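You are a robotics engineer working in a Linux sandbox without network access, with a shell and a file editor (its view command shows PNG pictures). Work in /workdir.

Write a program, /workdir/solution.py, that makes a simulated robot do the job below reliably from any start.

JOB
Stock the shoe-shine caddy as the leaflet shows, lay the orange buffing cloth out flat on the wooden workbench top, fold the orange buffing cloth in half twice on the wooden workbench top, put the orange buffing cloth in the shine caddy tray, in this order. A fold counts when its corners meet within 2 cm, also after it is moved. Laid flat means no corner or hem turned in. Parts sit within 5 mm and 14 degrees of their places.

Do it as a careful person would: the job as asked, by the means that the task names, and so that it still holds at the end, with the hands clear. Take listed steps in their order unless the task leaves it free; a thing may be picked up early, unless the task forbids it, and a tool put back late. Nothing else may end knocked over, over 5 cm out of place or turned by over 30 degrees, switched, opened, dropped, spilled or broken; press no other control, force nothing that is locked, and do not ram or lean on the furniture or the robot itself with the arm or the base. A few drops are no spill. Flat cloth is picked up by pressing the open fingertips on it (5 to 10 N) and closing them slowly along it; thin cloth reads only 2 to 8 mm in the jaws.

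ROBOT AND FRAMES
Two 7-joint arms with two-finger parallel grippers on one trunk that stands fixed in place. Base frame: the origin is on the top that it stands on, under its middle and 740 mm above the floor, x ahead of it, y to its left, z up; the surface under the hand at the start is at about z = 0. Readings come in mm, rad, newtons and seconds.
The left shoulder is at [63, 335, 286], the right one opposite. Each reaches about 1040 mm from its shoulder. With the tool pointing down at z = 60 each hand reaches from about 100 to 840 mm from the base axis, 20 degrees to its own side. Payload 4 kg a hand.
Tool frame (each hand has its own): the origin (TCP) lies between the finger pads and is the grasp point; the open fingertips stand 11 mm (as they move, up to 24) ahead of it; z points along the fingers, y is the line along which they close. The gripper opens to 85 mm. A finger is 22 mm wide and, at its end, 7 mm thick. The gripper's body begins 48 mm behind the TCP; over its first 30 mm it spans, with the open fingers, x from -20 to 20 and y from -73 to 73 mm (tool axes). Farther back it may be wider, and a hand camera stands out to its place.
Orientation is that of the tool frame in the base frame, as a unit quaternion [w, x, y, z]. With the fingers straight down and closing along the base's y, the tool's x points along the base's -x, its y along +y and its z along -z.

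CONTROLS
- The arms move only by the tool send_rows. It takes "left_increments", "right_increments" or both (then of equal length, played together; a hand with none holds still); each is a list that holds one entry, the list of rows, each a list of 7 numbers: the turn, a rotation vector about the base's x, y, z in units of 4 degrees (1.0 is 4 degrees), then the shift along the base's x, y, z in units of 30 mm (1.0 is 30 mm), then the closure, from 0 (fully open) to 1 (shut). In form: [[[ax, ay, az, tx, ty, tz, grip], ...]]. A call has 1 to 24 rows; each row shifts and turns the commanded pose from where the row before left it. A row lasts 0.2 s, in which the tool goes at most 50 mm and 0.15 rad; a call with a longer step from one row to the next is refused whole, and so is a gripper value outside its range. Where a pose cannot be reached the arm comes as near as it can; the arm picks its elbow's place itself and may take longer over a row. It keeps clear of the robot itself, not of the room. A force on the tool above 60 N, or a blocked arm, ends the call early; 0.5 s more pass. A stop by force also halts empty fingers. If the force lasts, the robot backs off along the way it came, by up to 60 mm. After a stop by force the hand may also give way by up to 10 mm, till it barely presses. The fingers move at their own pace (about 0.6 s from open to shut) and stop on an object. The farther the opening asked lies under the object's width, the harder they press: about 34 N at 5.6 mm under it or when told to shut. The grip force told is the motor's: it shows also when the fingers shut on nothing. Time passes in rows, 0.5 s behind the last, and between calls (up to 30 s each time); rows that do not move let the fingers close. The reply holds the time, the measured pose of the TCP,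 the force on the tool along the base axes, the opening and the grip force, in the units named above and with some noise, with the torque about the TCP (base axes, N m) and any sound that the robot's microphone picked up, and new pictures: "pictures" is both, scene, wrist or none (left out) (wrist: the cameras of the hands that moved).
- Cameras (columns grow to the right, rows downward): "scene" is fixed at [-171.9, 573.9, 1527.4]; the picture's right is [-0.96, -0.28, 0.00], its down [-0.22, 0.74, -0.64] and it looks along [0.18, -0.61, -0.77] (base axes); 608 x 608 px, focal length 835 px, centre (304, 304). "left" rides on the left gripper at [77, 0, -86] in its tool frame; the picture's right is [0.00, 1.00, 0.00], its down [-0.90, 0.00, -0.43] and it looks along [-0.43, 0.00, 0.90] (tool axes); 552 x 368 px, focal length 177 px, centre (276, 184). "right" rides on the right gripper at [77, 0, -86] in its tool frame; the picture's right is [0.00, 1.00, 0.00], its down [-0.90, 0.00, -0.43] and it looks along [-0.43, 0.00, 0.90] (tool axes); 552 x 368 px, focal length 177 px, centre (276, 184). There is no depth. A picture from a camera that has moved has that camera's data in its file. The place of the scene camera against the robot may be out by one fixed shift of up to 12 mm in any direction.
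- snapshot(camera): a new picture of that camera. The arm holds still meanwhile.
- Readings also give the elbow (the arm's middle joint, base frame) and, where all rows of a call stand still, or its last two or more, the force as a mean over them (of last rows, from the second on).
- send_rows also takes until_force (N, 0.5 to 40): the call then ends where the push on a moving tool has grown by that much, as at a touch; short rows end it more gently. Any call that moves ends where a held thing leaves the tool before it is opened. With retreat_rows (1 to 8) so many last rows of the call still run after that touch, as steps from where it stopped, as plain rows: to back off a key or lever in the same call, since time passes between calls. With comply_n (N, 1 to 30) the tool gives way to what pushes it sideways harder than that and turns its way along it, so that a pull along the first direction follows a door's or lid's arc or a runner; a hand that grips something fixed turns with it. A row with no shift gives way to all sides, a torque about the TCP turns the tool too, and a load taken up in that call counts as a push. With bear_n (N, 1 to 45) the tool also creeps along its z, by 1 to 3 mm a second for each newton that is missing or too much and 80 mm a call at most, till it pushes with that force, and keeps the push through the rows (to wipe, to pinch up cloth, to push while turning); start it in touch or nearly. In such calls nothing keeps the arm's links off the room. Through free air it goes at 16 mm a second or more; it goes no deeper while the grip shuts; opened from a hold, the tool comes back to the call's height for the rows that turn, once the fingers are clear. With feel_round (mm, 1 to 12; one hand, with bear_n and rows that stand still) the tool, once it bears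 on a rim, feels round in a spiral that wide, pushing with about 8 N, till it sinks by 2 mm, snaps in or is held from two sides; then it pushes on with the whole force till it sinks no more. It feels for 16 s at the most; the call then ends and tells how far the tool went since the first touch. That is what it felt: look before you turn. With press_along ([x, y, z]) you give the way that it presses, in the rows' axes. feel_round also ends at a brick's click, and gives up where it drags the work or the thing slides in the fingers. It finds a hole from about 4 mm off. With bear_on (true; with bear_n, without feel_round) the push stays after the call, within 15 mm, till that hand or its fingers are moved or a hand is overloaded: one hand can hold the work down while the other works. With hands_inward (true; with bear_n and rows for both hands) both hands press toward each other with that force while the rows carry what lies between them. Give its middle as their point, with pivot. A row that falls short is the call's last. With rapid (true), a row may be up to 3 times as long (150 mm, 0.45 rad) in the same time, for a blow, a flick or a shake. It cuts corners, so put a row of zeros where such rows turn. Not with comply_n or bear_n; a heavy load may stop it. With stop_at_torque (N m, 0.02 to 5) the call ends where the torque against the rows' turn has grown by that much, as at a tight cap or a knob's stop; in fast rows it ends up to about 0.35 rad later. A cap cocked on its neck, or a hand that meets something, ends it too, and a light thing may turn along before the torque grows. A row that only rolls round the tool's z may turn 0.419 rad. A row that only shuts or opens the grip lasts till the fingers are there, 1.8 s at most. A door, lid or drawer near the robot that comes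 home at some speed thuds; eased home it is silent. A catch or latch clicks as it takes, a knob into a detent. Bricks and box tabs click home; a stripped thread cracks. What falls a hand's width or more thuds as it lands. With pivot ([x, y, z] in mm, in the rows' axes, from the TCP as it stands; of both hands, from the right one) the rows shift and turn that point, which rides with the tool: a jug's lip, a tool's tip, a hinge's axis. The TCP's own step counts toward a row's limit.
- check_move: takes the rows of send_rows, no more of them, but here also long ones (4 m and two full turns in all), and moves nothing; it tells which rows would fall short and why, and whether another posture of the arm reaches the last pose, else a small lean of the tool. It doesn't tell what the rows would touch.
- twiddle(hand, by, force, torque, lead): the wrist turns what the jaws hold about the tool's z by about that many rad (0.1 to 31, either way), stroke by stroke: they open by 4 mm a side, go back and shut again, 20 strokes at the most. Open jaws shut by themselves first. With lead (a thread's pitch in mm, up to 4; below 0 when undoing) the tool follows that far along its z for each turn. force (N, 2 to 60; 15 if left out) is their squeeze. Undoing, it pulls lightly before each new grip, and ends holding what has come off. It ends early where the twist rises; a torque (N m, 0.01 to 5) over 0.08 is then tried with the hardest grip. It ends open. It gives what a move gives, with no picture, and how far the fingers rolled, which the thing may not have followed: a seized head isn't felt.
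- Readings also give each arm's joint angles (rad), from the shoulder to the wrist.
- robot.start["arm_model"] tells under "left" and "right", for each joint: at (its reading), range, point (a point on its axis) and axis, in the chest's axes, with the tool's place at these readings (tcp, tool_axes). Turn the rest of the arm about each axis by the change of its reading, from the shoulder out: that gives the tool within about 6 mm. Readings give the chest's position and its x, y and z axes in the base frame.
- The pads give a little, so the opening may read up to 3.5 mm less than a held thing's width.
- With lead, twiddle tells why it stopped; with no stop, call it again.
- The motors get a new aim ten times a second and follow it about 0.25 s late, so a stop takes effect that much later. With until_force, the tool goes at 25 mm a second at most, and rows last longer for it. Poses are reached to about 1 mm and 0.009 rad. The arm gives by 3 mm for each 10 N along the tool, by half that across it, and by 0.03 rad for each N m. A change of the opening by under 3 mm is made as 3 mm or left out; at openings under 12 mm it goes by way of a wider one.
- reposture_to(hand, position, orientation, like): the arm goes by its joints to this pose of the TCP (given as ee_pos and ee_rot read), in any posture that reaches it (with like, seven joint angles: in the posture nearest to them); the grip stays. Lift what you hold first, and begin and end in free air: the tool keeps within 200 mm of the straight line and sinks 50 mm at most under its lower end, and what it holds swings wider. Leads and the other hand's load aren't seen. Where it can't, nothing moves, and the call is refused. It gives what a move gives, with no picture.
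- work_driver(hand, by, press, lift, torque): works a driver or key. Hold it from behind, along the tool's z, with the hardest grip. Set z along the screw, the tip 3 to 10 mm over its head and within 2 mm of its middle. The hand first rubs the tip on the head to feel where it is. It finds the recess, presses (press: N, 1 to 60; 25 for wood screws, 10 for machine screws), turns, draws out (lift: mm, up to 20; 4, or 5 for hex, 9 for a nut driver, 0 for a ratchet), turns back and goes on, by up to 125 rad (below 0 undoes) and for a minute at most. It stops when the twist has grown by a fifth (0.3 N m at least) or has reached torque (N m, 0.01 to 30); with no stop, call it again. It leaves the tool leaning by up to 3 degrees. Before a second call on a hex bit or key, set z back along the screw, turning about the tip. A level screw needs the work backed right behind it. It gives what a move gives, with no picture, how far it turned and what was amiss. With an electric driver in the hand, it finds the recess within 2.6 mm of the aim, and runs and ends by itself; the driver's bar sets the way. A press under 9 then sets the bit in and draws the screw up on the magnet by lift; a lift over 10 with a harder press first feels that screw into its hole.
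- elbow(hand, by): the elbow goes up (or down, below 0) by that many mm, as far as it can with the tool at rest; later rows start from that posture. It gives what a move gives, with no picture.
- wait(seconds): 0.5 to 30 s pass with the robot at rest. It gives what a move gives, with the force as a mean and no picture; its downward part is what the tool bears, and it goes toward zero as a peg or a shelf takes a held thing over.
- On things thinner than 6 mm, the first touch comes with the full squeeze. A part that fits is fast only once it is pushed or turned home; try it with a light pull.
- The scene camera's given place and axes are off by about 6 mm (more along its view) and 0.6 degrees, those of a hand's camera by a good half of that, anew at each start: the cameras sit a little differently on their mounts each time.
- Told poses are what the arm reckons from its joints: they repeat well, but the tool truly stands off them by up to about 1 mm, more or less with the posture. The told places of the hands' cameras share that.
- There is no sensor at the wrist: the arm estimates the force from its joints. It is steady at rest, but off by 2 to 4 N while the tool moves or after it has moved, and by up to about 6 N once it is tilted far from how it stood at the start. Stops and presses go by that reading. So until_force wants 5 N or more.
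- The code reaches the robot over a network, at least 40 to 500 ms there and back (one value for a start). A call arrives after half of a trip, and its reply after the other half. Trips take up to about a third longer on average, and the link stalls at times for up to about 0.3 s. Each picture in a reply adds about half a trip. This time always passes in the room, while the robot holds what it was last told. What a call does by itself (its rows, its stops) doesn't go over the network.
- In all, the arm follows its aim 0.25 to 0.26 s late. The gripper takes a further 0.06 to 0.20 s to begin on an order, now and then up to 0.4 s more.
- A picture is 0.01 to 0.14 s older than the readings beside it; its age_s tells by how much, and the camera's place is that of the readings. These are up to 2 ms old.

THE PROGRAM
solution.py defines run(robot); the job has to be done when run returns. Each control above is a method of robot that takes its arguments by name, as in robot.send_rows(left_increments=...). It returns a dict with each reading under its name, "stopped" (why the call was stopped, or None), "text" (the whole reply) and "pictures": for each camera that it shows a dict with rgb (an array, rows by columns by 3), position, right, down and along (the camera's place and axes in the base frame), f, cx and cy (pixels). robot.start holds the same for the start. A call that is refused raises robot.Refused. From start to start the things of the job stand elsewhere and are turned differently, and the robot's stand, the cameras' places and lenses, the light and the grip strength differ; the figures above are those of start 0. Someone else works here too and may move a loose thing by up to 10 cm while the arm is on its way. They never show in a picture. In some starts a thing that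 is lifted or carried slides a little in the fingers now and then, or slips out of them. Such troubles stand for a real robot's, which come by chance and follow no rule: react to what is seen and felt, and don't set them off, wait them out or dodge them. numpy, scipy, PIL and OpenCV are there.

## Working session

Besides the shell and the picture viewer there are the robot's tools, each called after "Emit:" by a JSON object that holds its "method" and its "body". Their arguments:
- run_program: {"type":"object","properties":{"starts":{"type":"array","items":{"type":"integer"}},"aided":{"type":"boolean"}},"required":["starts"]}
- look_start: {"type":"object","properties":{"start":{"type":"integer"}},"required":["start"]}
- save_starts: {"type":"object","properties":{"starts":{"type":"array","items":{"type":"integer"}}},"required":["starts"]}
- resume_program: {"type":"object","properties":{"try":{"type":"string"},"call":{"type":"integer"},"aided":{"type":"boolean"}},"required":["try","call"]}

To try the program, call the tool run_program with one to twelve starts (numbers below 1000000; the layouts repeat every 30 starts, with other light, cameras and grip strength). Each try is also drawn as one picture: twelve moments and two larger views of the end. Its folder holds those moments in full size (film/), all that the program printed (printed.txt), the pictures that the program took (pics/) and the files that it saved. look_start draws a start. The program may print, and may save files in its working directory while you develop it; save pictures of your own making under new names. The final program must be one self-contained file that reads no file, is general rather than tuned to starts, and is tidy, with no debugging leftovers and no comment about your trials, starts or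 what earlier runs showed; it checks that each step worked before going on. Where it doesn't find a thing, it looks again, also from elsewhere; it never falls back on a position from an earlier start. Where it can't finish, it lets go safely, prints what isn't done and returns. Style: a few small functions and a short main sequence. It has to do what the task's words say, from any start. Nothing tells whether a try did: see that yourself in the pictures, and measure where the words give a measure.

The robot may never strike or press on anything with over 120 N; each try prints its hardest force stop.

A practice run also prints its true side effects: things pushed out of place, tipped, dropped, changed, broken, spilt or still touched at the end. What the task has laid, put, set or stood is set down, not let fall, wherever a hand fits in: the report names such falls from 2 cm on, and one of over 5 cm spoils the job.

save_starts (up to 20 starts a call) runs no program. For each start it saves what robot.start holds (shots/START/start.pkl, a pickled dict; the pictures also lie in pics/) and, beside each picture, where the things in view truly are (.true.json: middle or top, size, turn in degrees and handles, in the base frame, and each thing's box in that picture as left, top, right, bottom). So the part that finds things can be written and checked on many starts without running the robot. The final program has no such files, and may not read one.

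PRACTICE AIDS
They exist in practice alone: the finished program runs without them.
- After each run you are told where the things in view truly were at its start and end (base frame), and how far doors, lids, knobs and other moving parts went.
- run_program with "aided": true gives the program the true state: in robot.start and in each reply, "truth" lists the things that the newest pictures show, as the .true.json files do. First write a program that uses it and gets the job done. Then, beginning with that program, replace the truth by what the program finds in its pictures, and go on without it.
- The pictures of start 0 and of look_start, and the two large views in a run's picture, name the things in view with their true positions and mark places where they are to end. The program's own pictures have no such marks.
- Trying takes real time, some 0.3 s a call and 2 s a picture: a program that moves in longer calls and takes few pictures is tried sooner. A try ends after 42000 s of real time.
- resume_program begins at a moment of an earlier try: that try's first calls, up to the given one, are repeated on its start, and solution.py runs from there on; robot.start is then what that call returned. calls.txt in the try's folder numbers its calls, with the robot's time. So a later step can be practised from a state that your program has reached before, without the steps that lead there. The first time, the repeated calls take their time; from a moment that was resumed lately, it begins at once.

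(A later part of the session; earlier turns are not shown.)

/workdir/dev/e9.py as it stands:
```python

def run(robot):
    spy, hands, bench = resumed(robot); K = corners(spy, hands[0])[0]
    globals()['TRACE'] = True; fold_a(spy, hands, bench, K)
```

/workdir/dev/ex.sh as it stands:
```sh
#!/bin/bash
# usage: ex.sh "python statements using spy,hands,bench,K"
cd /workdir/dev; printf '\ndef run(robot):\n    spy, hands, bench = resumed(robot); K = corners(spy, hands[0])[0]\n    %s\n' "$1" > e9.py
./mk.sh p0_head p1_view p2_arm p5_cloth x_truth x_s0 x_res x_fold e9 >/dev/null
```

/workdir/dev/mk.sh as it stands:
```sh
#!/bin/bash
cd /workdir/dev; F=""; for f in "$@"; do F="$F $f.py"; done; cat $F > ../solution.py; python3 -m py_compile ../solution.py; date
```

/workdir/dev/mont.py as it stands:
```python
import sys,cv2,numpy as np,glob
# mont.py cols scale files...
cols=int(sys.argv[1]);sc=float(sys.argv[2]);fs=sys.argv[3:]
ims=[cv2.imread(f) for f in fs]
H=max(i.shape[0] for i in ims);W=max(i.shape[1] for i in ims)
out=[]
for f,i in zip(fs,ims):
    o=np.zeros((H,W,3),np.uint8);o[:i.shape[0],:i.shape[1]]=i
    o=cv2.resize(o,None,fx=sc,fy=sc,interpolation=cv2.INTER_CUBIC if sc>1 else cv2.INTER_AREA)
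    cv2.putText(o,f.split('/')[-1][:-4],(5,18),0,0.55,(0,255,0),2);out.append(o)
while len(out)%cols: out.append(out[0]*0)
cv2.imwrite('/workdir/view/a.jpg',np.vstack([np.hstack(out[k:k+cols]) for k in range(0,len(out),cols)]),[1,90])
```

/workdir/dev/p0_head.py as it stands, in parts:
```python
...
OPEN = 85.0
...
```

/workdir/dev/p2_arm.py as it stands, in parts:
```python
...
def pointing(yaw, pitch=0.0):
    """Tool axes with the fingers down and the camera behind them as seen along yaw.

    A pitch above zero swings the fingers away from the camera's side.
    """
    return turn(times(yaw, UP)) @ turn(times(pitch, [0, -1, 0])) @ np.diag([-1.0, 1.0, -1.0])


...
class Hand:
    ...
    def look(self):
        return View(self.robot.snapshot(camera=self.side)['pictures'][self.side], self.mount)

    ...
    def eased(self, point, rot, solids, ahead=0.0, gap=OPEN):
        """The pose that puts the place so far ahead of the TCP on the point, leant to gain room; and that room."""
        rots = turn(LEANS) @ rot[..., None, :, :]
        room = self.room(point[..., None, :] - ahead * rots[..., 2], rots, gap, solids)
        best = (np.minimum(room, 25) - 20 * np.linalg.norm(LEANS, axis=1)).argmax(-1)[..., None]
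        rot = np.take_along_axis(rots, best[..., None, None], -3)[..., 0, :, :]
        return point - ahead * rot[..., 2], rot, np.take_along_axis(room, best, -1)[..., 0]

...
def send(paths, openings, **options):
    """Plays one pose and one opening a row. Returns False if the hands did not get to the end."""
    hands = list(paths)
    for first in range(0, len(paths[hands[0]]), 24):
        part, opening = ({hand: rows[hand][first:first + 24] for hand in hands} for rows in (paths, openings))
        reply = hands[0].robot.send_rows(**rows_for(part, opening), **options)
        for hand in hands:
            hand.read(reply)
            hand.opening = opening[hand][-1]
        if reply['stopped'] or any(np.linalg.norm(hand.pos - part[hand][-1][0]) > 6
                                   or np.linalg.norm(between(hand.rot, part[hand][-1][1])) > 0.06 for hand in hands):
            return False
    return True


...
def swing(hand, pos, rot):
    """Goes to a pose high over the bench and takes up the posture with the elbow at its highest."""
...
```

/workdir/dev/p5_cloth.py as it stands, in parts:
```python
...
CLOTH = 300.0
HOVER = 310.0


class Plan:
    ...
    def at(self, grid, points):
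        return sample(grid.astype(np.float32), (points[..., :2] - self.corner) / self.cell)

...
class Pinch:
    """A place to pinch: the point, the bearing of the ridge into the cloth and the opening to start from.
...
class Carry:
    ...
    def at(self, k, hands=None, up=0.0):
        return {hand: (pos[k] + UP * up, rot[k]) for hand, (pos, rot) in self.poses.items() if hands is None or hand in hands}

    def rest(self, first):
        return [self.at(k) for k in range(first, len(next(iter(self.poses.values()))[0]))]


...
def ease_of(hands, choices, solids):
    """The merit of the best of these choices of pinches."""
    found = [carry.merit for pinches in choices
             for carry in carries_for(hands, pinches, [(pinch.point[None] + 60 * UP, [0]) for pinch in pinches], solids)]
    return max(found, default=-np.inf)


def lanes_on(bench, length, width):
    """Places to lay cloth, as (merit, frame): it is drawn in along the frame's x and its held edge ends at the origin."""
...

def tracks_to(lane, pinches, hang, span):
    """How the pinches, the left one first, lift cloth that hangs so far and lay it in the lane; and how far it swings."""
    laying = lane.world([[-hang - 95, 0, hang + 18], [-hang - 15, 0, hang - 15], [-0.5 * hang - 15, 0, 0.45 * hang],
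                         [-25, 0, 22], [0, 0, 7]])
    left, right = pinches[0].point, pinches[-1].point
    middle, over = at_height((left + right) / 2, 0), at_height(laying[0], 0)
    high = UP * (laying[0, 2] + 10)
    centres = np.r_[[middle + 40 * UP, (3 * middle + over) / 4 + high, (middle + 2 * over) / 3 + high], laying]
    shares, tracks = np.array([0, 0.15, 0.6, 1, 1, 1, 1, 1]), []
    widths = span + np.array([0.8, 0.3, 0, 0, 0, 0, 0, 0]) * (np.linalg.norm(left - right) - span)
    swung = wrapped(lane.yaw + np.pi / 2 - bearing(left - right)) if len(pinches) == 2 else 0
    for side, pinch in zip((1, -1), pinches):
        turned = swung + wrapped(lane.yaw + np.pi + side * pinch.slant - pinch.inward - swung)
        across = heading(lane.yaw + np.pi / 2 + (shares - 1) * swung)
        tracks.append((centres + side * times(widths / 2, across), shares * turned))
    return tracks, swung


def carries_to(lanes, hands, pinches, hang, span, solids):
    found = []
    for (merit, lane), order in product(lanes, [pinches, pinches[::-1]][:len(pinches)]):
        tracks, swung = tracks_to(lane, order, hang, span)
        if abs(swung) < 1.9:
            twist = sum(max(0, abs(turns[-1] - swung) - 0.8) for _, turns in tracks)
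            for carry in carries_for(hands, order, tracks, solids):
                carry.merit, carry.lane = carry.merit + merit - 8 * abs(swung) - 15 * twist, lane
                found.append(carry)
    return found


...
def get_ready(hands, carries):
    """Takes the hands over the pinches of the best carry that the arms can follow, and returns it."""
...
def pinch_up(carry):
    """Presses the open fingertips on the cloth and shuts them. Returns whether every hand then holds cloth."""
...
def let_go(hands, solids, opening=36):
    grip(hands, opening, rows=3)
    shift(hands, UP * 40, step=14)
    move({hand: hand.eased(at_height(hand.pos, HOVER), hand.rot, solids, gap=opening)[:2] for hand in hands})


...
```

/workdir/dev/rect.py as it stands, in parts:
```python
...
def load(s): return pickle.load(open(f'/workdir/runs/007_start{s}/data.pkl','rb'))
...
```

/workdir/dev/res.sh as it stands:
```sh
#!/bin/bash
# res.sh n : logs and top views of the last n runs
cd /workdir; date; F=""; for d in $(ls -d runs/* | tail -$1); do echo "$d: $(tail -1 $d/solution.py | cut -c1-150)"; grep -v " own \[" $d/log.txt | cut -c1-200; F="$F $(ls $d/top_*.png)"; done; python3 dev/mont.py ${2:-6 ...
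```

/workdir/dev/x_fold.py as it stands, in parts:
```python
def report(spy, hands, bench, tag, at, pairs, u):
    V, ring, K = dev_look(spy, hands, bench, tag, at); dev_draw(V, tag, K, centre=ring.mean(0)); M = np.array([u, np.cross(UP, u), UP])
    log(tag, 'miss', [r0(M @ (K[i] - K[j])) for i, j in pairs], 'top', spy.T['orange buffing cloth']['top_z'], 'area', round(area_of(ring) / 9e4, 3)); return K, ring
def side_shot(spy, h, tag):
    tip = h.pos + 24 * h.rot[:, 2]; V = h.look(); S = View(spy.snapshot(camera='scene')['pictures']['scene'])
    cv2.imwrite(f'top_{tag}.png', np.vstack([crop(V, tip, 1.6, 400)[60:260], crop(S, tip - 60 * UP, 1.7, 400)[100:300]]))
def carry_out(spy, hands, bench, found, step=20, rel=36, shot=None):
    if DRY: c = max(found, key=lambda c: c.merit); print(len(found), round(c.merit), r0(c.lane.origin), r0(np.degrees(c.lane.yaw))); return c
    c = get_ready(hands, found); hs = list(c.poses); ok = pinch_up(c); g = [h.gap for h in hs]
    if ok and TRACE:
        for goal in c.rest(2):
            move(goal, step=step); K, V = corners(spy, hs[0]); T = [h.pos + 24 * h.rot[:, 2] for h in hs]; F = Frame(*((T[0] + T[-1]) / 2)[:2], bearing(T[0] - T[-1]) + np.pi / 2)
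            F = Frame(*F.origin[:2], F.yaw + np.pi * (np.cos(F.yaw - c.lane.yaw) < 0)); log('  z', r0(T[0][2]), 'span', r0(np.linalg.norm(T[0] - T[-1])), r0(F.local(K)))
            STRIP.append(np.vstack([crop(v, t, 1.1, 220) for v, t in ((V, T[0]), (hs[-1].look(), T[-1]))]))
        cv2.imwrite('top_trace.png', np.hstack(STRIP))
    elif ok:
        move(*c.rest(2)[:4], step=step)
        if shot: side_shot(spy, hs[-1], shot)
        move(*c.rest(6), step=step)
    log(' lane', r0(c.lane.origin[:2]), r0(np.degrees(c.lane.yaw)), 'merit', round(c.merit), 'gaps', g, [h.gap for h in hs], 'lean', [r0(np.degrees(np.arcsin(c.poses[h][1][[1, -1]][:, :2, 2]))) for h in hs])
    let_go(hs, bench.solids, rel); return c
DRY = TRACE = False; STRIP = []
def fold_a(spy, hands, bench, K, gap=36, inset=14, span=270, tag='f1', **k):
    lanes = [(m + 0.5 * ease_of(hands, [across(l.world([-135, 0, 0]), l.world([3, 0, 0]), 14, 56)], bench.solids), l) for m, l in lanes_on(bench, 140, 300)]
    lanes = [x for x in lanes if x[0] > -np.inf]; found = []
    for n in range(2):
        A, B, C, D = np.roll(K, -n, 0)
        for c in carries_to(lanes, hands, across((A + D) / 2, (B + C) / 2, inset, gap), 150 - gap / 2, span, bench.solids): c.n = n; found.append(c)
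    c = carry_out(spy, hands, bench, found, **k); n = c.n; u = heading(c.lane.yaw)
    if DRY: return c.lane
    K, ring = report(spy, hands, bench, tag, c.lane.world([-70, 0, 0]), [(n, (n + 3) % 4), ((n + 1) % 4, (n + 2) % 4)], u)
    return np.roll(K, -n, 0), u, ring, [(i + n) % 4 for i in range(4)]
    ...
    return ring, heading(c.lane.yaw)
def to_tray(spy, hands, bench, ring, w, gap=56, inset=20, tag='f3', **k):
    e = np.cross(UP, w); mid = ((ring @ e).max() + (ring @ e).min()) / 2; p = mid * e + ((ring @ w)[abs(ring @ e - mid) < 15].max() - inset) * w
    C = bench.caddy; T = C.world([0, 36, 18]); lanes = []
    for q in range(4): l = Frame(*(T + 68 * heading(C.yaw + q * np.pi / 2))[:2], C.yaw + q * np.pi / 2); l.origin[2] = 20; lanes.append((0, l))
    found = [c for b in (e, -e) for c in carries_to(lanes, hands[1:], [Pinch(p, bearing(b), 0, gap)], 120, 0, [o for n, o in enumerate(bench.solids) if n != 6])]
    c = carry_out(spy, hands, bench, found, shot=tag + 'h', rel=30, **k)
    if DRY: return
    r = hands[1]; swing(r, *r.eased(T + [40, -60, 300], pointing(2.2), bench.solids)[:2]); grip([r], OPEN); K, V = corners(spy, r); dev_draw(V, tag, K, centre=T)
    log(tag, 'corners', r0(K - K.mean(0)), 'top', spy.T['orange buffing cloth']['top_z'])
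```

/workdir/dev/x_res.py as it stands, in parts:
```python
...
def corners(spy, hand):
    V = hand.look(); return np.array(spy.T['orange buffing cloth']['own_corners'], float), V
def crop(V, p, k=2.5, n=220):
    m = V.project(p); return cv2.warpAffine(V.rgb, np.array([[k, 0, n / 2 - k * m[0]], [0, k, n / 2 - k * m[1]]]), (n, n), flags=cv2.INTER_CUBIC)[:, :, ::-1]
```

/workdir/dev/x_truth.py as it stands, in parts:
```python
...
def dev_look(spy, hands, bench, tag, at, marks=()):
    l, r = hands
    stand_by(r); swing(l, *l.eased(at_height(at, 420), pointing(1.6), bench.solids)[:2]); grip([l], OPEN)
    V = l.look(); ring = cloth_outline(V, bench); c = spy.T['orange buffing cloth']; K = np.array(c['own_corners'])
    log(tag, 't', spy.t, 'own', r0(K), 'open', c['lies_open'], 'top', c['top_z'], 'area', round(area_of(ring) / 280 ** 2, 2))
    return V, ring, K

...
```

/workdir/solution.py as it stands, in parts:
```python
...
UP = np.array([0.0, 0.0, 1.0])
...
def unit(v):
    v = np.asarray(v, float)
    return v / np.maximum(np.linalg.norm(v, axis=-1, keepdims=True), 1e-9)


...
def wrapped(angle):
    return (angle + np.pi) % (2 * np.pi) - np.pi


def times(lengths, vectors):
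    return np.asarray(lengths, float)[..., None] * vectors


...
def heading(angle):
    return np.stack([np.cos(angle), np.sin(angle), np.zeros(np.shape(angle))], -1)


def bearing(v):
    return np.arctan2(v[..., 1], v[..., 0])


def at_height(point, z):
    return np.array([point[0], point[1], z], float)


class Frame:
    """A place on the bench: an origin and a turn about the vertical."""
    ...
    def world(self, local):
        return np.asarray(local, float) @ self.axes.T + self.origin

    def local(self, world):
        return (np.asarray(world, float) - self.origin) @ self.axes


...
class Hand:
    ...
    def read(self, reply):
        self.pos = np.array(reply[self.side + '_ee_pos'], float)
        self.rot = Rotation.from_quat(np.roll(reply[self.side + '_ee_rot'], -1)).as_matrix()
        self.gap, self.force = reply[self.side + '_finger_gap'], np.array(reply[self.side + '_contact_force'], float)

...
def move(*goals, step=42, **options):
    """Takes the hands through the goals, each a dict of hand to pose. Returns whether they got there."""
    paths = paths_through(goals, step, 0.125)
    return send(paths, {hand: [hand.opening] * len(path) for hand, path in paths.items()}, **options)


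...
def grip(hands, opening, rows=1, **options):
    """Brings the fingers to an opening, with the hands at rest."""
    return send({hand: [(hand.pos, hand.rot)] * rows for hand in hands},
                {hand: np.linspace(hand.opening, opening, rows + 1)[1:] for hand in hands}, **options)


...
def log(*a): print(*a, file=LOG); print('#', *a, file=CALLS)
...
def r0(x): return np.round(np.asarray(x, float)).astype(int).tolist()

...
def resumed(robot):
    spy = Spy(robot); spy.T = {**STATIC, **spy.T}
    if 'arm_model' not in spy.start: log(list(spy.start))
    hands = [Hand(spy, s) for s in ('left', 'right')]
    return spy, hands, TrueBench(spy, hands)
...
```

View /workdir/view/a.jpg

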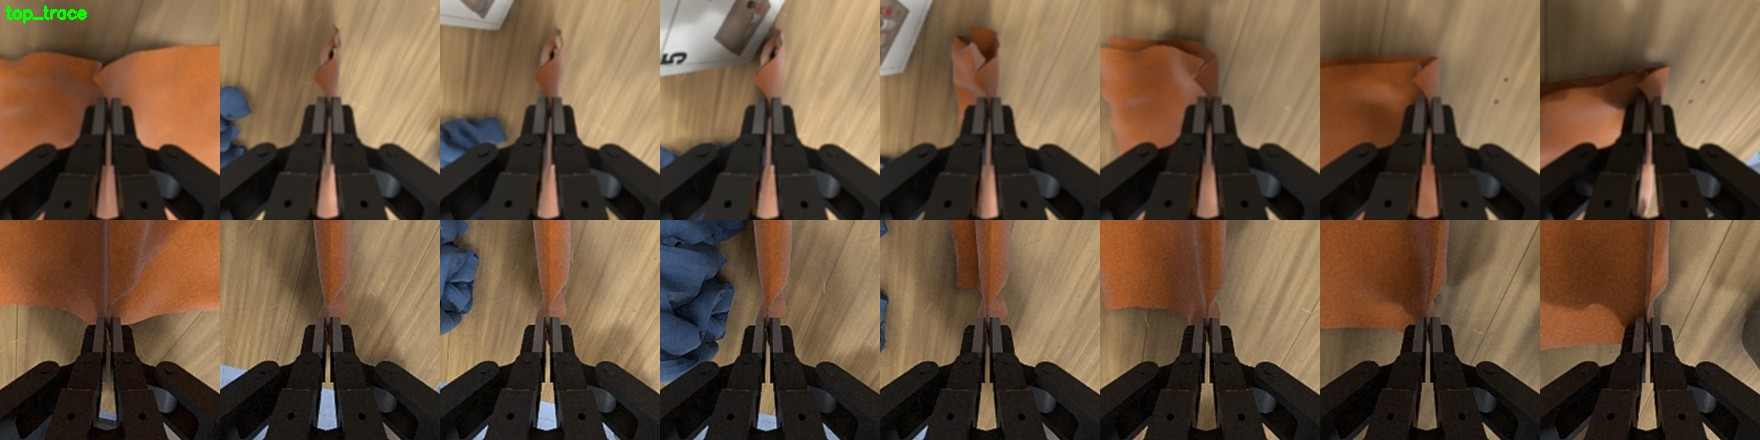

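```bash
cd /workdir; python3 - <<'EOF'
s=open('dev/p5_cloth.py').read()
a=s.index("def tracks_to"); b=s.index("def carries_to")
s=s[:a]+'''def trailing(hang):
    """The way, in a lane's frame, that lays hanging cloth out flat. Its hem touches down at a glancing angle."""
    return np.array([[-hang - 95, 0, hang + 18], [-hang - 15, 0, hang - 15], [-0.5 * hang - 15, 0, 0.45 * hang], [-25, 0, 22], [0, 0, 7]])


def doubling(hang):
    """The way that lays half of the hanging cloth backward and the other half forward on top of it."""
    return np.array([[115, 0, hang + 18], [35, 0, hang - 15], [110 - hang - BACK, 0, 135], [-90, 0, 105], [-35, 0, 45], [-8, 0, 18], [0, 0, 9]])


def tracks_to(lane, pinches, laying, span):
    """How the pinches, the left one first, lift the cloth and lay it in the lane; and how far it swings."""
    laying, left, right = lane.world(laying), pinches[0].point, pinches[-1].point
    middle, over, high = at_height((left + right) / 2, 0), at_height(laying[0], 0), UP * (laying[0, 2] + 10)
    centres = np.r_[[middle + 40 * UP, middle + high, (middle + over) / 2 + high], laying]
    shares, tracks = np.interp(np.arange(len(centres)), [1, 3], [0, 1]), []
    widths = np.interp(np.arange(len(centres)), [0, 2], [np.linalg.norm(left - right), span])
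    swung = wrapped(lane.yaw + np.pi / 2 - bearing(left - right)) if len(pinches) == 2 else 0
    for side, pinch in zip((1, -1), pinches):
        turned = swung + wrapped(lane.yaw + np.pi + side * pinch.slant - pinch.inward - swung)
        across = heading(lane.yaw + np.pi / 2 + (shares - 1) * swung)
        tracks.append((centres + side * times(widths / 2, across), shares * turned))
    return tracks, swung


'''+s[b:]
s=s.replace("def carries_to(lanes, hands, pinches, hang, span, solids)","def carries_to(lanes, hands, pinches, laying, span, solids)").replace("tracks_to(lane, order, hang, span)","tracks_to(lane, order, laying, span)").replace("HOVER = 310.0\n","HOVER = 310.0\nBACK = 0\n")
s=s.replace("        if abs(swung) < 1.9:\n            twist = sum(max(0, abs(turns[-1] - swung) - 0.8) for _, turns in tracks)\n","        twist = sum(max(0, abs(turns[-1] - swung) - 0.8) for _, turns in tracks) * (len(tracks) - 1)\n        if abs(swung) < 1.9 and not (twist and pinches[0].turns.size == 1):\n")
s+='''

def lay_down(carry):
    """From the pinch on: lifts the cloth, lets it come to rest and lays it."""
    goals = carry.rest(2)
    return (move(*goals[:4], step=24) and grip(list(carry.poses), 0, rows=5)
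            and move(goals[4], step=12) and move(*goals[5:], step=18))
'''
open('dev/p5_cloth.py','w').write(s)
s=open('dev/x_fold.py').read()
s=s.replace("""        move(*c.rest(2)[:4], step=step)
        if shot: side_shot(spy, hs[-1], shot)
        move(*c.rest(6), step=step)
""","""        if not lay_down(c): log(' stopped')
""")
a=s.index("def fold_a"); b=s.index("def to_tray")
s=s[:a]+'''def ends(a, b, along, inset=24, gap=44):
    e = unit(b - a); return [Pinch(a, bearing(e + along), inset, gap, np.pi / 4), Pinch(b, bearing(along - e), inset, gap, np.pi / 4)]
def respread(spy, hands, bench, K, span=270, inset=24, gap=44, only=range(4), **k):
    lanes = lanes_on(bench, 300, 300); found = []
    for n in only:
        A, B, C, D = np.roll(K * [1, 1, 0], -n, 0); found += carries_to([(m, Frame(*l.world([-17, 0, 0])[:2], l.yaw)) for m, l in lanes], hands, ends(A, B, unit(D - A), inset, gap), trailing(280), span, bench.solids)
    c = carry_out(spy, hands, bench, found, **k)
    if DRY: return c.lane
    K, ring = report(spy, hands, bench, 'f0', c.lane.world([-135, 0, 0]), [(0, 1), (1, 2), (2, 3), (3, 0)], heading(c.lane.yaw)); log(' open', spy.T['orange buffing cloth']['lies_open']); return K
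def fold_a(spy, hands, bench, K, gap=36, inset=14, span=275, off=6, tag='f1', **k):
    lanes = [(m + 0.5 * ease_of(hands, [ends(l.world([-135, y, 0]), l.world([3, y, 0]), l.axes[:, 1] * -np.sign(y)) for y in (150, -150)], bench.solids), l) for m, l in lanes_on(bench, 140, 300)]
    lanes = [x for x in lanes if x[0] > -np.inf]; found = []
    for n in range(4):
        A, B, C, D = np.roll(K * [1, 1, 0], -n, 0); u = unit(D - A + C - B); P = across((A + D) / 2 - off * u, (B + C) / 2 - off * u, inset, gap)
        for c in carries_to([x for x in lanes if heading(x[1].yaw) @ u > 0], hands, P, trailing(152 - gap / 2), span, bench.solids): c.n = n; found.append(c)
    c = carry_out(spy, hands, bench, found, **k); n = c.n; u = heading(c.lane.yaw)
    if DRY: return c.lane
    K, ring = report(spy, hands, bench, tag, c.lane.world([-70, 0, 0]), [(n, (n + 3) % 4), ((n + 1) % 4, (n + 2) % 4)], u)
    return np.roll(K, -n, 0), u, ring, [(i + n) % 4 for i in range(4)]
def quad_of(ring, u):
    e = np.cross(UP, u); return np.array([at_height(ring[(ring @ (a * u + b * e)).argmax()], 0) for a, b in ((-1, 1), (1, 1), (1, -1), (-1, -1))])
def fold_b(spy, hands, bench, K, u, ring, ids, gap=44, inset=24, hang=275, tag='f2', **k):
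    Q = quad_of(ring, u); lanes = lanes_on(bench, 150, 140); found = []; log(' quad', r0(np.linalg.norm(Q - np.roll(Q, 1, 0), axis=1)))
    for a, b, c in ((Q[0], Q[1], Q[3]), (Q[3], Q[2], Q[0])):
        found += carries_to(lanes, hands, ends(a, b, unit(c - a), inset, gap), doubling(hang), np.linalg.norm(a - b) - 1.41 * inset, bench.solids)
    c = carry_out(spy, hands, bench, found, **k)
    if DRY: return c.lane
    K, ring = report(spy, hands, bench, tag, c.lane.world([-70, 0, 0]), [(ids[0], ids[1]), (ids[3], ids[2]), (ids[0], ids[3]), (ids[1], ids[2])], heading(c.lane.yaw)); log(' in lane', r0(c.lane.local(K)))
    return ring, heading(c.lane.yaw)
'''+s[b:].replace("0, gap)], 120, 0,","0, gap)], trailing(120), 0,")
open('dev/x_fold.py','w').write(s)
EOF
dev/ex.sh "fold_b(spy, hands, bench, *fold_a(spy, hands, bench, respread(spy, hands, bench, K)))"
cat > /tmp/t1.py <<'EOF'
import os,pickle,numpy as np,sys,time;os.chdir('/tmp/mock');G={};exec(open('/workdir/solution.py').read(),G);G['DRY']=True;globals().update(G)
class R: start=pickle.load(open('/workdir/shots/0/start.pkl','rb'));Refused=Exception
spy,hands,bench=resumed(R);t=time.time()
K=np.array([[135,-162,1],[397,-46,1],[308,220,1],[43,133,1.]]);l=respread(spy,hands,bench,K);print(time.time()-t)
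K=l.world([[17,150,0],[17,-150,0],[-283,-150,0],[-283,150,0]]);l=fold_a(spy,hands,bench,K);print(time.time()-t)
box=lambda l,w:l.world([(x,y,3) for x in(-135,3) for y in np.linspace(-w,w,31)])
l=fold_b(spy,hands,bench,K,heading(l.yaw),box(l,150),None);print(time.time()-t)
EOF
python3 /tmp/t1.py
```

```text
46 167 [85, -44, 0] 150
1.5245215892791748
55 155 [195, -191, 0] 240
3.4875290393829346
34 95 [302, -21, 0] 15
4.588111162185669
```

Emit:
{"method": "resume_program", "body": {"try": "012_start0", "call": 75, "aided": true}}

```text
start 0: the program crashed; ended at 289 s after 22 calls; force stops 0; side effects: none; picture: runs/029_start0/film.png
truly, at the start (base frame, mm): black polish tin middle [50.0, -776.0, 21.0], turned -118.0 degrees; tan polish tin middle [200.0, -712.0, 24.0], turned -90.0 degrees; leather cream bottle middle [117.0, -712.0, 48.0], turned -90.0 degrees; polish dauber middle [282.0, -753.0, 55.0], turned -126.0 degrees; orange buffing cloth middle [165.0, -146.0, 23.0], its own corners [[127.0, -121.0, 1.0], [72.0, -190.0, 13.0], [191.0, -102.0, 31.0], [194.0, -26.0, 1.0]], 22% lying open; wooden workbench top top [340.0, -340.0, 0.0], turned -90.0 degrees; shine caddy tray top [181.0, -535.0, 18.0], turned -90.0 degrees; shining board middle [145.0, -590.0, 6.0], turned -90.0 degrees; blue work t-shirt middle [482.0, 143.0, 44.0], its own corners (two of the hem, then the upper outer ends) [[388.0, 135.0, 4.0], [492.0, 161.0, 2.0], [401.0, 14.0, 12.0], [413.0, 202.0, 1.0]], the middle of its top edge [592.0, 111.0, 4.0], 12% lying open; wooden shine caddy middle [145.0, -535.0, 28.0], turned -90.0 degrees; caddy leaflet middle [479.0, -377.0, 133.0], turned -105.0 degrees
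truly, at the end (base frame, mm): black polish tin middle [50.0, -776.0, 21.0], turned -118.0 degrees; tan polish tin middle [200.0, -712.0, 24.0], turned -90.0 degrees; leather cream bottle middle [117.0, -712.0, 48.0], turned -90.0 degrees; polish dauber middle [282.0, -753.0, 55.0], turned -126.0 degrees; orange buffing cloth middle [290.0, -29.0, 12.0], its own corners [[167.0, -60.0, 1.0], [409.0, 24.0, 9.0], [448.0, 3.0, 31.0], [208.0, -151.0, 11.0]], 34% lying open; wooden workbench top top [340.0, -340.0, 0.0], turned -90.0 degrees; shine caddy tray top [181.0, -535.0, 18.0], turned -90.0 degrees; caddy leaflet middle [479.0, -377.0, 133.0], turned -105.0 degrees; wooden shine caddy middle [145.0, -535.0, 28.0], turned -90.0 degrees; shining board middle [145.0, -590.0, 6.0], turned -90.0 degrees
Traceback (most recent call last):
  File "solution.py", line 785, in run
    fold_b(spy, hands, bench, *fold_a(spy, hands, bench, respread(spy, hands, bench, K)))
                               ~~~~~~^^^^^^^^^^^^^^^^^^^^^^^^^^^^^^^^^^^^^^^^^^^^^^^^^^^
  File "solution.py", line 759, in fold_a
    c = carry_out(spy, hands, bench, found, **k); n = c.n; u = heading(c.lane.yaw)
  File "solution.py", line 732, in carry_out
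    c = get_ready(hands, found); hs = list(c.poses); ok = pinch_up(c); g = [h.gap for h in hs]
                                           ^^^^^^^
AttributeError: 'NoneType' object has no attribute 'poses'
```

```bash
cd /workdir; dev/res.sh 1 3 1
```

```text
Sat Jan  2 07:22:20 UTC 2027
runs/029_start0:     fold_b(spy, hands, bench, *fold_a(spy, hands, bench, respread(spy, hands, bench, K)))
  ! 223.4 right hand would fall short: row 8, 9 (row 8: joint 4 at its end (1 is at the shoulder); short by 158.0 mm and 0.803 rad; another posture of the arm r
 stopped
 lane [136, -6] 135 merit 162 gaps [4.1, 2.4] [5.3, 2.4] lean [[[0, 0], [-11, -6]], [[0, 0], [0, 0]]]
f0 miss [[112, 231, -8], [42, 13, -22], [-61, -279, 20], [-93, 35, 10]] top 40.0 area 0.33
 open 0.34
```

View /workdir/view/a.jpg

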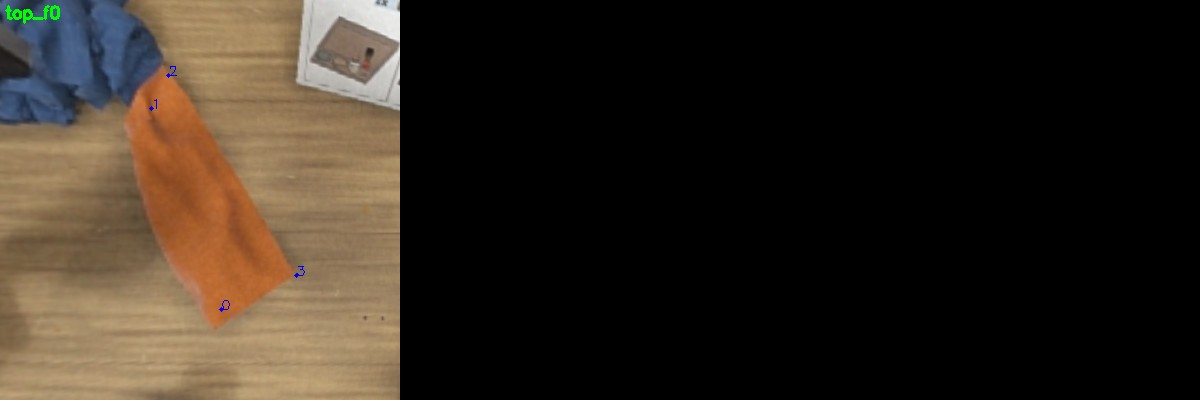

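```bash
cd /workdir; cut -c1-210 runs/029_start0/moves.txt | head -24
```

```text
1 210.7 look<corners snap {'camera': 'left'} 
2 216.7 swing<get_ready repo   l[297.6, 198.3, 333.8] F[-1, -1, 0] g84.8
3 223.4 swing<get_ready repo   r[64.3, 122.5, 334.0] F[1, 0, 2] g39.6
#   ! 223.4 right hand would fall short: row 8, 9 (row 8: joint 4 at its end (1 is at the shoulder); short by 158.0 mm and 0.803 rad; another posture of the arm r
4 223.4 can_move<get_ready chec  
5 230.3 swing<stand_by repo   r[290.0, -480.2, 390.1] F[1, -1, 1] g39.6
6 238.0 swing<stand_by repo   l[290.2, 270.4, 390.0] F[-1, 1, 0] g84.8
7 241.1 swing<get_ready repo   l[298.1, 198.6, 333.7] F[-1, 0, 1] g84.8
8 247.8 swing<get_ready repo   r[64.3, 122.8, 333.5] F[-1, -1, 0] g39.6
9 247.8 can_move<get_ready chec  
10 249.9 pinch_up<carry_out send   l[296.7, 198.4, 102.9] F[-1, 0, 0] g44.4 r[64.4, 121.6, 102.9] F[0, 0, 2] g43.5
11 251.4 pinch_up<carry_out send   l[297.2, 199.3, 29.0] F[-1, 0, 1] g44.4 r[64.9, 122.2, 29.4] F[0, 0, 2] g43.5
12 252.9 pinch_up<carry_out send {'bear_n': 8}  l[297.3, 198.5, 23.1] F[-2, 0, 11] g44.9 r[64.9, 123.0, 23.6] F[0, 0, 5] g44.0
13 261.2 pinch_up<carry_out send {'bear_n': 8}  l[294.9, 198.8, 25.7] F[-4, 0, 8] g2.4 r[65.4, 124.3, 25.7] F[2, 0, 8] g4.4
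14 262.3 pinch_up<carry_out send   l[298.3, 199.3, 35.8] F[-3, -2, 1] g2.4 r[65.0, 121.3, 36.0] F[2, 1, 1] g4.1
15 267.8 lay_down<carry_out send   l[383.9, 42.0, 331.0] F[-12, -6, -1] g2.4 r[159.3, -83.2, 332.6] F[10, 8, 2] g5.3
#  stopped
#  lane [136, -6] 135 merit 162 gaps [4.1, 2.4] [5.3, 2.4] lean [[[0, 0], [-11, -6]], [[0, 0], [0, 0]]]
16 271.2 let_go<carry_out send   l[380.2, 38.5, 331.5] F[-1, 0, 0] g36.4 r[160.1, -82.3, 334.2] F[0, 1, 2] g35.5
17 272.5 let_go<carry_out send   l[390.8, 46.6, 371.8] F[-1, 0, 0] g36.4 r[154.7, -86.1, 371.4] F[0, 1, 2] g35.5
18 273.6 let_go<carry_out send   l[391.1, 46.4, 309.6] F[-1, 1, 2] g36.4 r[154.8, -85.9, 309.4] F[1, 1, 1] g35.5
19 279.2 swing<stand_by repo   r[290.3, -480.5, 390.1] F[1, 2, 1] g35.5
20 286.9 swing<dev_look repo   l[231.7, -101.0, 419.8] F[0, 0, 1] g36.4
21 288.2 dev_look<report send   l[231.7, -101.0, 419.6] F[0, 0, 1] g85.2
```

```bash
cd /workdir; python3 - <<'EOF'
s=open('dev/p5_cloth.py').read()
s=s[:s.index("def lay_down")]+'''def tauten(carry, most):
    """Draws the hands apart till the cloth between them is straight, and widens the rest of the carry to match."""
    a, b = carry.poses
    way, slack = unit((a.pos - b.pos) * [1, 1, 0]), a.force - b.force
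    move({a: (a.pos + way * most / 2, a.rot), b: (b.pos - way * most / 2, b.rot)}, step=2.5, until_force=7)
    pull = max(0.0, (slack - a.force + b.force) @ way / 2)
    wider = (a.pos - b.pos - carry.poses[a][0][5] + carry.poses[b][0][5]) @ way - 0.6 * pull
    for hand, side in ((a, 1), (b, -1)):
        carry.poses[hand][0][5:] += side * way * wider / 2
    log('  tauten', round(pull, 1), 'span', round((carry.poses[a][0][-1] - carry.poses[b][0][-1]) @ way))


def lay_down(carry, stretch=0):
    """From the pinch on: lifts the cloth, lets it come to rest and lays it."""
    if not move(*carry.rest(2)[:4], step=24):
        return False
    if stretch:
        tauten(carry, stretch)
    return (move(carry.at(5)) and grip(list(carry.poses), 0, rows=5)
            and move(carry.at(6), step=12) and move(*carry.rest(7), step=18))
'''
open('dev/p5_cloth.py','w').write(s)
s=open('dev/p2_arm.py').read()
s=s.replace("part[hand][-1][0]) > 6\n","part[hand][-1][0]) > 12\n").replace("> 0.06 for hand","> 0.09 for hand")
open('dev/p2_arm.py','w').write(s)
s=open('dev/x_fold.py').read()
s=s.replace("rel=36, shot=None)","rel=36, shot=None, stretch=0)").replace("lay_down(c)","lay_down(c, stretch)").replace("K, span=270, inset=24","K, span=240, inset=24").replace("""    c = carry_out(spy, hands, bench, found, **k)
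    if DRY: return c.lane
    K, ring = report(spy, hands, bench, 'f0'""","""    c = carry_out(spy, hands, bench, found, stretch=50, **k)
    if DRY: return c.lane
    K, ring = report(spy, hands, bench, 'f0'""").replace("P = across((A + D) / 2 - off * u, (B + C) / 2 - off * u, inset, gap)","P = across((A + D) / 2 - off * u, (B + C) / 2 - off * u, inset, gap); span = np.linalg.norm(P[0].point - P[1].point)")
open('dev/x_fold.py','w').write(s)
EOF
dev/ex.sh "fold_b(spy, hands, bench, *fold_a(spy, hands, bench, respread(spy, hands, bench, K)))"; python3 /tmp/t1.py
```

```text
47 161 [85, -44, 0] 150
1.564199447631836
47 155 [195, -191, 0] 240
3.5490362644195557
34 95 [302, -21, 0] 15
4.684913396835327
```

Emit:
{"method": "resume_program", "body": {"try": "012_start0", "call": 75, "aided": true}}

```text
start 0: the program ran to its end; ended at 440 s after 75 calls; force stops 0; side effects: none; picture: runs/030_start0/film.png
truly, at the start (base frame, mm): black polish tin middle [50.0, -776.0, 21.0], turned -118.0 degrees; tan polish tin middle [200.0, -712.0, 24.0], turned -90.0 degrees; leather cream bottle middle [117.0, -712.0, 48.0], turned -90.0 degrees; polish dauber middle [282.0, -753.0, 55.0], turned -126.0 degrees; orange buffing cloth middle [165.0, -146.0, 23.0], its own corners [[127.0, -121.0, 1.0], [72.0, -190.0, 13.0], [191.0, -102.0, 31.0], [194.0, -26.0, 1.0]], 22% lying open; wooden workbench top top [340.0, -340.0, 0.0], turned -90.0 degrees; shine caddy tray top [181.0, -535.0, 18.0], turned -90.0 degrees; shining board middle [145.0, -590.0, 6.0], turned -90.0 degrees; blue work t-shirt middle [482.0, 143.0, 44.0], its own corners (two of the hem, then the upper outer ends) [[388.0, 135.0, 4.0], [492.0, 161.0, 2.0], [401.0, 14.0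, 12.0], [413.0, 202.0, 1.0]], the middle of its top edge [592.0, 111.0, 4.0], 12% lying open; wooden shine caddy middle [145.0, -535.0, 28.0], turned -90.0 degrees; caddy leaflet middle [479.0, -377.0, 133.0], turned -105.0 degrees
truly, at the end (base frame, mm): black polish tin middle [50.0, -776.0, 21.0], turned -118.0 degrees; tan polish tin middle [200.0, -712.0, 24.0], turned -90.0 degrees; leather cream bottle middle [117.0, -712.0, 48.0], turned -90.0 degrees; polish dauber middle [282.0, -753.0, 55.0], turned -126.0 degrees; orange buffing cloth middle [250.0, -51.0, 17.0], its own corners [[311.0, 37.0, 7.0], [270.0, 20.0, 10.0], [303.0, -10.0, 10.0], [349.0, -37.0, 1.0]], 20% lying open; wooden workbench top top [340.0, -340.0, 0.0], turned -90.0 degrees; shine caddy tray top [181.0, -535.0, 18.0], turned -90.0 degrees; caddy leaflet middle [479.0, -377.0, 133.0], turned -105.0 degrees; wooden shine caddy middle [145.0, -535.0, 28.0], turned -90.0 degrees; shining board middle [145.0, -590.0, 6.0], turned -90.0 degrees
```

```bash
cd /workdir; dev/res.sh 1 3 1
```

```text
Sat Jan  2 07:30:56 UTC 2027
runs/030_start0:     fold_b(spy, hands, bench, *fold_a(spy, hands, bench, respread(spy, hands, bench, K)))
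  ! 226.3 right hand would fall short: row 8, 9 (row 8: joint 4 at its end (1 is at the shoulder); short by 132.0 mm and 0.454 rad; another posture of the arm r
  tauten 3.5 span 246
 lane [96, -46] 135 merit 157 gaps [4.1, 2.4] [1.5, 2.4] lean [[[0, 0], [11, -6]], [[0, 0], [0, 0]]]
f0 miss [[0, 291, -1], [-293, 9, 1], [-1, -284, 0], [294, -17, 0]] top 17.0 area 0.939
 open 0.93
  ! 316.8 left hand would fall short: row 5 (row 5: the arm would meet the robot's body; short by 38.0 mm and 0.175 rad; another posture of the arm reaches the 
 lane [195, -191] 240 merit 176 gaps [2.7, 2.0] [2.7, 2.0] lean [[[-8, 8], [0, 0]], [[-8, 8], [0, 0]]]
f1 miss [[-4, -8, 0], [-2, -5, 2]] top 16.0 area 0.496
 quad [313, 138, 302, 136]
 lane [302, -21] 15 merit 89 gaps [1.2, 2.7] [1.2, 2.7] lean [[[-11, -3], [0, -13]], [[-3, 11], [0, 13]]]
f2 miss [[-24, 38, 0], [-18, 81, 6], [-44, -6, 3], [-37, 38, 9]] top 57.0 area 0.193
 in lane [[23, 53, 7], [-21, 48, 10], [3, 10, 10], [41, -28, 1]]
```

View /workdir/view/a.jpg

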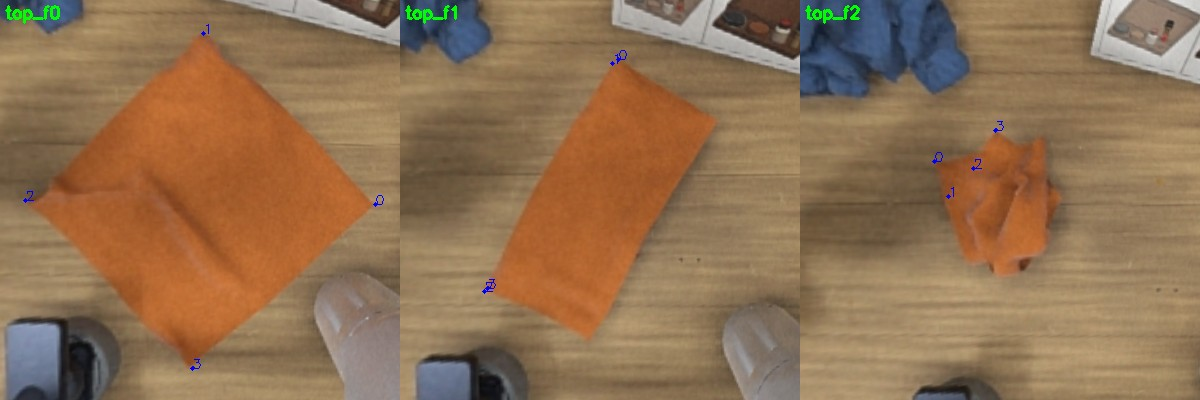

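```bash
cd /workdir; grep -B2 "^# f1 t" runs/030_start0/moves.txt | cut -c1-200
cat >> dev/x_fold.py <<'EOF'
def strip(spy, hands, bench, K):
    V, ring, K = dev_look(spy, hands, bench, 'look', K.mean(0)); P, Q = (K[0] + K[1]) / 2, (K[2] + K[3]) / 2; u = np.cross(UP, unit((Q - P) * [1, 1, 0])); u *= np.sign((ring.mean(0) - P) @ u)
    e = np.cross(UP, u); Qd = quad_of(ring, u); mid = (Qd @ e).mean(); a = (ring @ u)[abs(ring @ e - mid) < 15]
    return mid * e + a.max() * u, mid * e + a.min() * u
def tent(spy, hands, bench, K, gap=56, inset=16, pitch=0.0):
    O, M = strip(spy, hands, bench, K); l, r = hands; u = unit(O - M); F = Frame(*O[:2], bearing(u)); log('O', r0(O), 'M', r0(M))
    cs = carries_to(lanes_on(bench, 140, 140), [r], [Pinch(O, bearing(-u), inset, gap)], trailing(152 - gap / 2), 0, bench.solids); c = get_ready(hands, cs)
    swing(l, *l.eased(F.world([-330, 120, 170]), pointing(bearing(u) - 0.4, 0.5), bench.solids)[:2]); grip([l], OPEN)
    pinch_up(c); log('gap', r.gap); p0, r0_ = r.pos, r.rot; ims = []
    for up in (15, 45, 90, 140):
        move({r: (p0 + UP * up, r0_)}, step=14); K, V = corners(spy, l); log(up, r0(F.local(K))); ims.append(np.vstack([crop(V, F.world([-70, 0, 50]), 2.2, 300), crop(r.look(), F.world([-70, 0, up]), 1.0, 300)]))
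    cv2.imwrite('top_trace.png', np.hstack(ims)); lay_down(c); let_go([r], bench.solids)
    report(spy, hands, bench, 'f2', c.lane.world([-70, 0, 0]), [(0, 1), (2, 3), (0, 3), (1, 2)], heading(c.lane.yaw))
EOF
dev/ex.sh "tent(spy, hands, bench, K)"; grep -n snapshot runs/030_start0/calls.txt | tail -4
```

```text
52 375.1 dev_look<report send   l[230.4, -129.6, 419.4] F[-2, -1, 0] g85.2
53 375.1 look<dev_look snap {'camera': 'left'} 
# f1 t 375.1 own [[398, -158, 4], [393, -151, 4], [120, 3, 5], [123, -1, 3]] open 0.5 top 16.0 area 0.57
76:76 211.0 s snapshot
103:103 307.1 s snapshot
128:128 375.3 s snapshot
150:150 439.6 s snapshot
```

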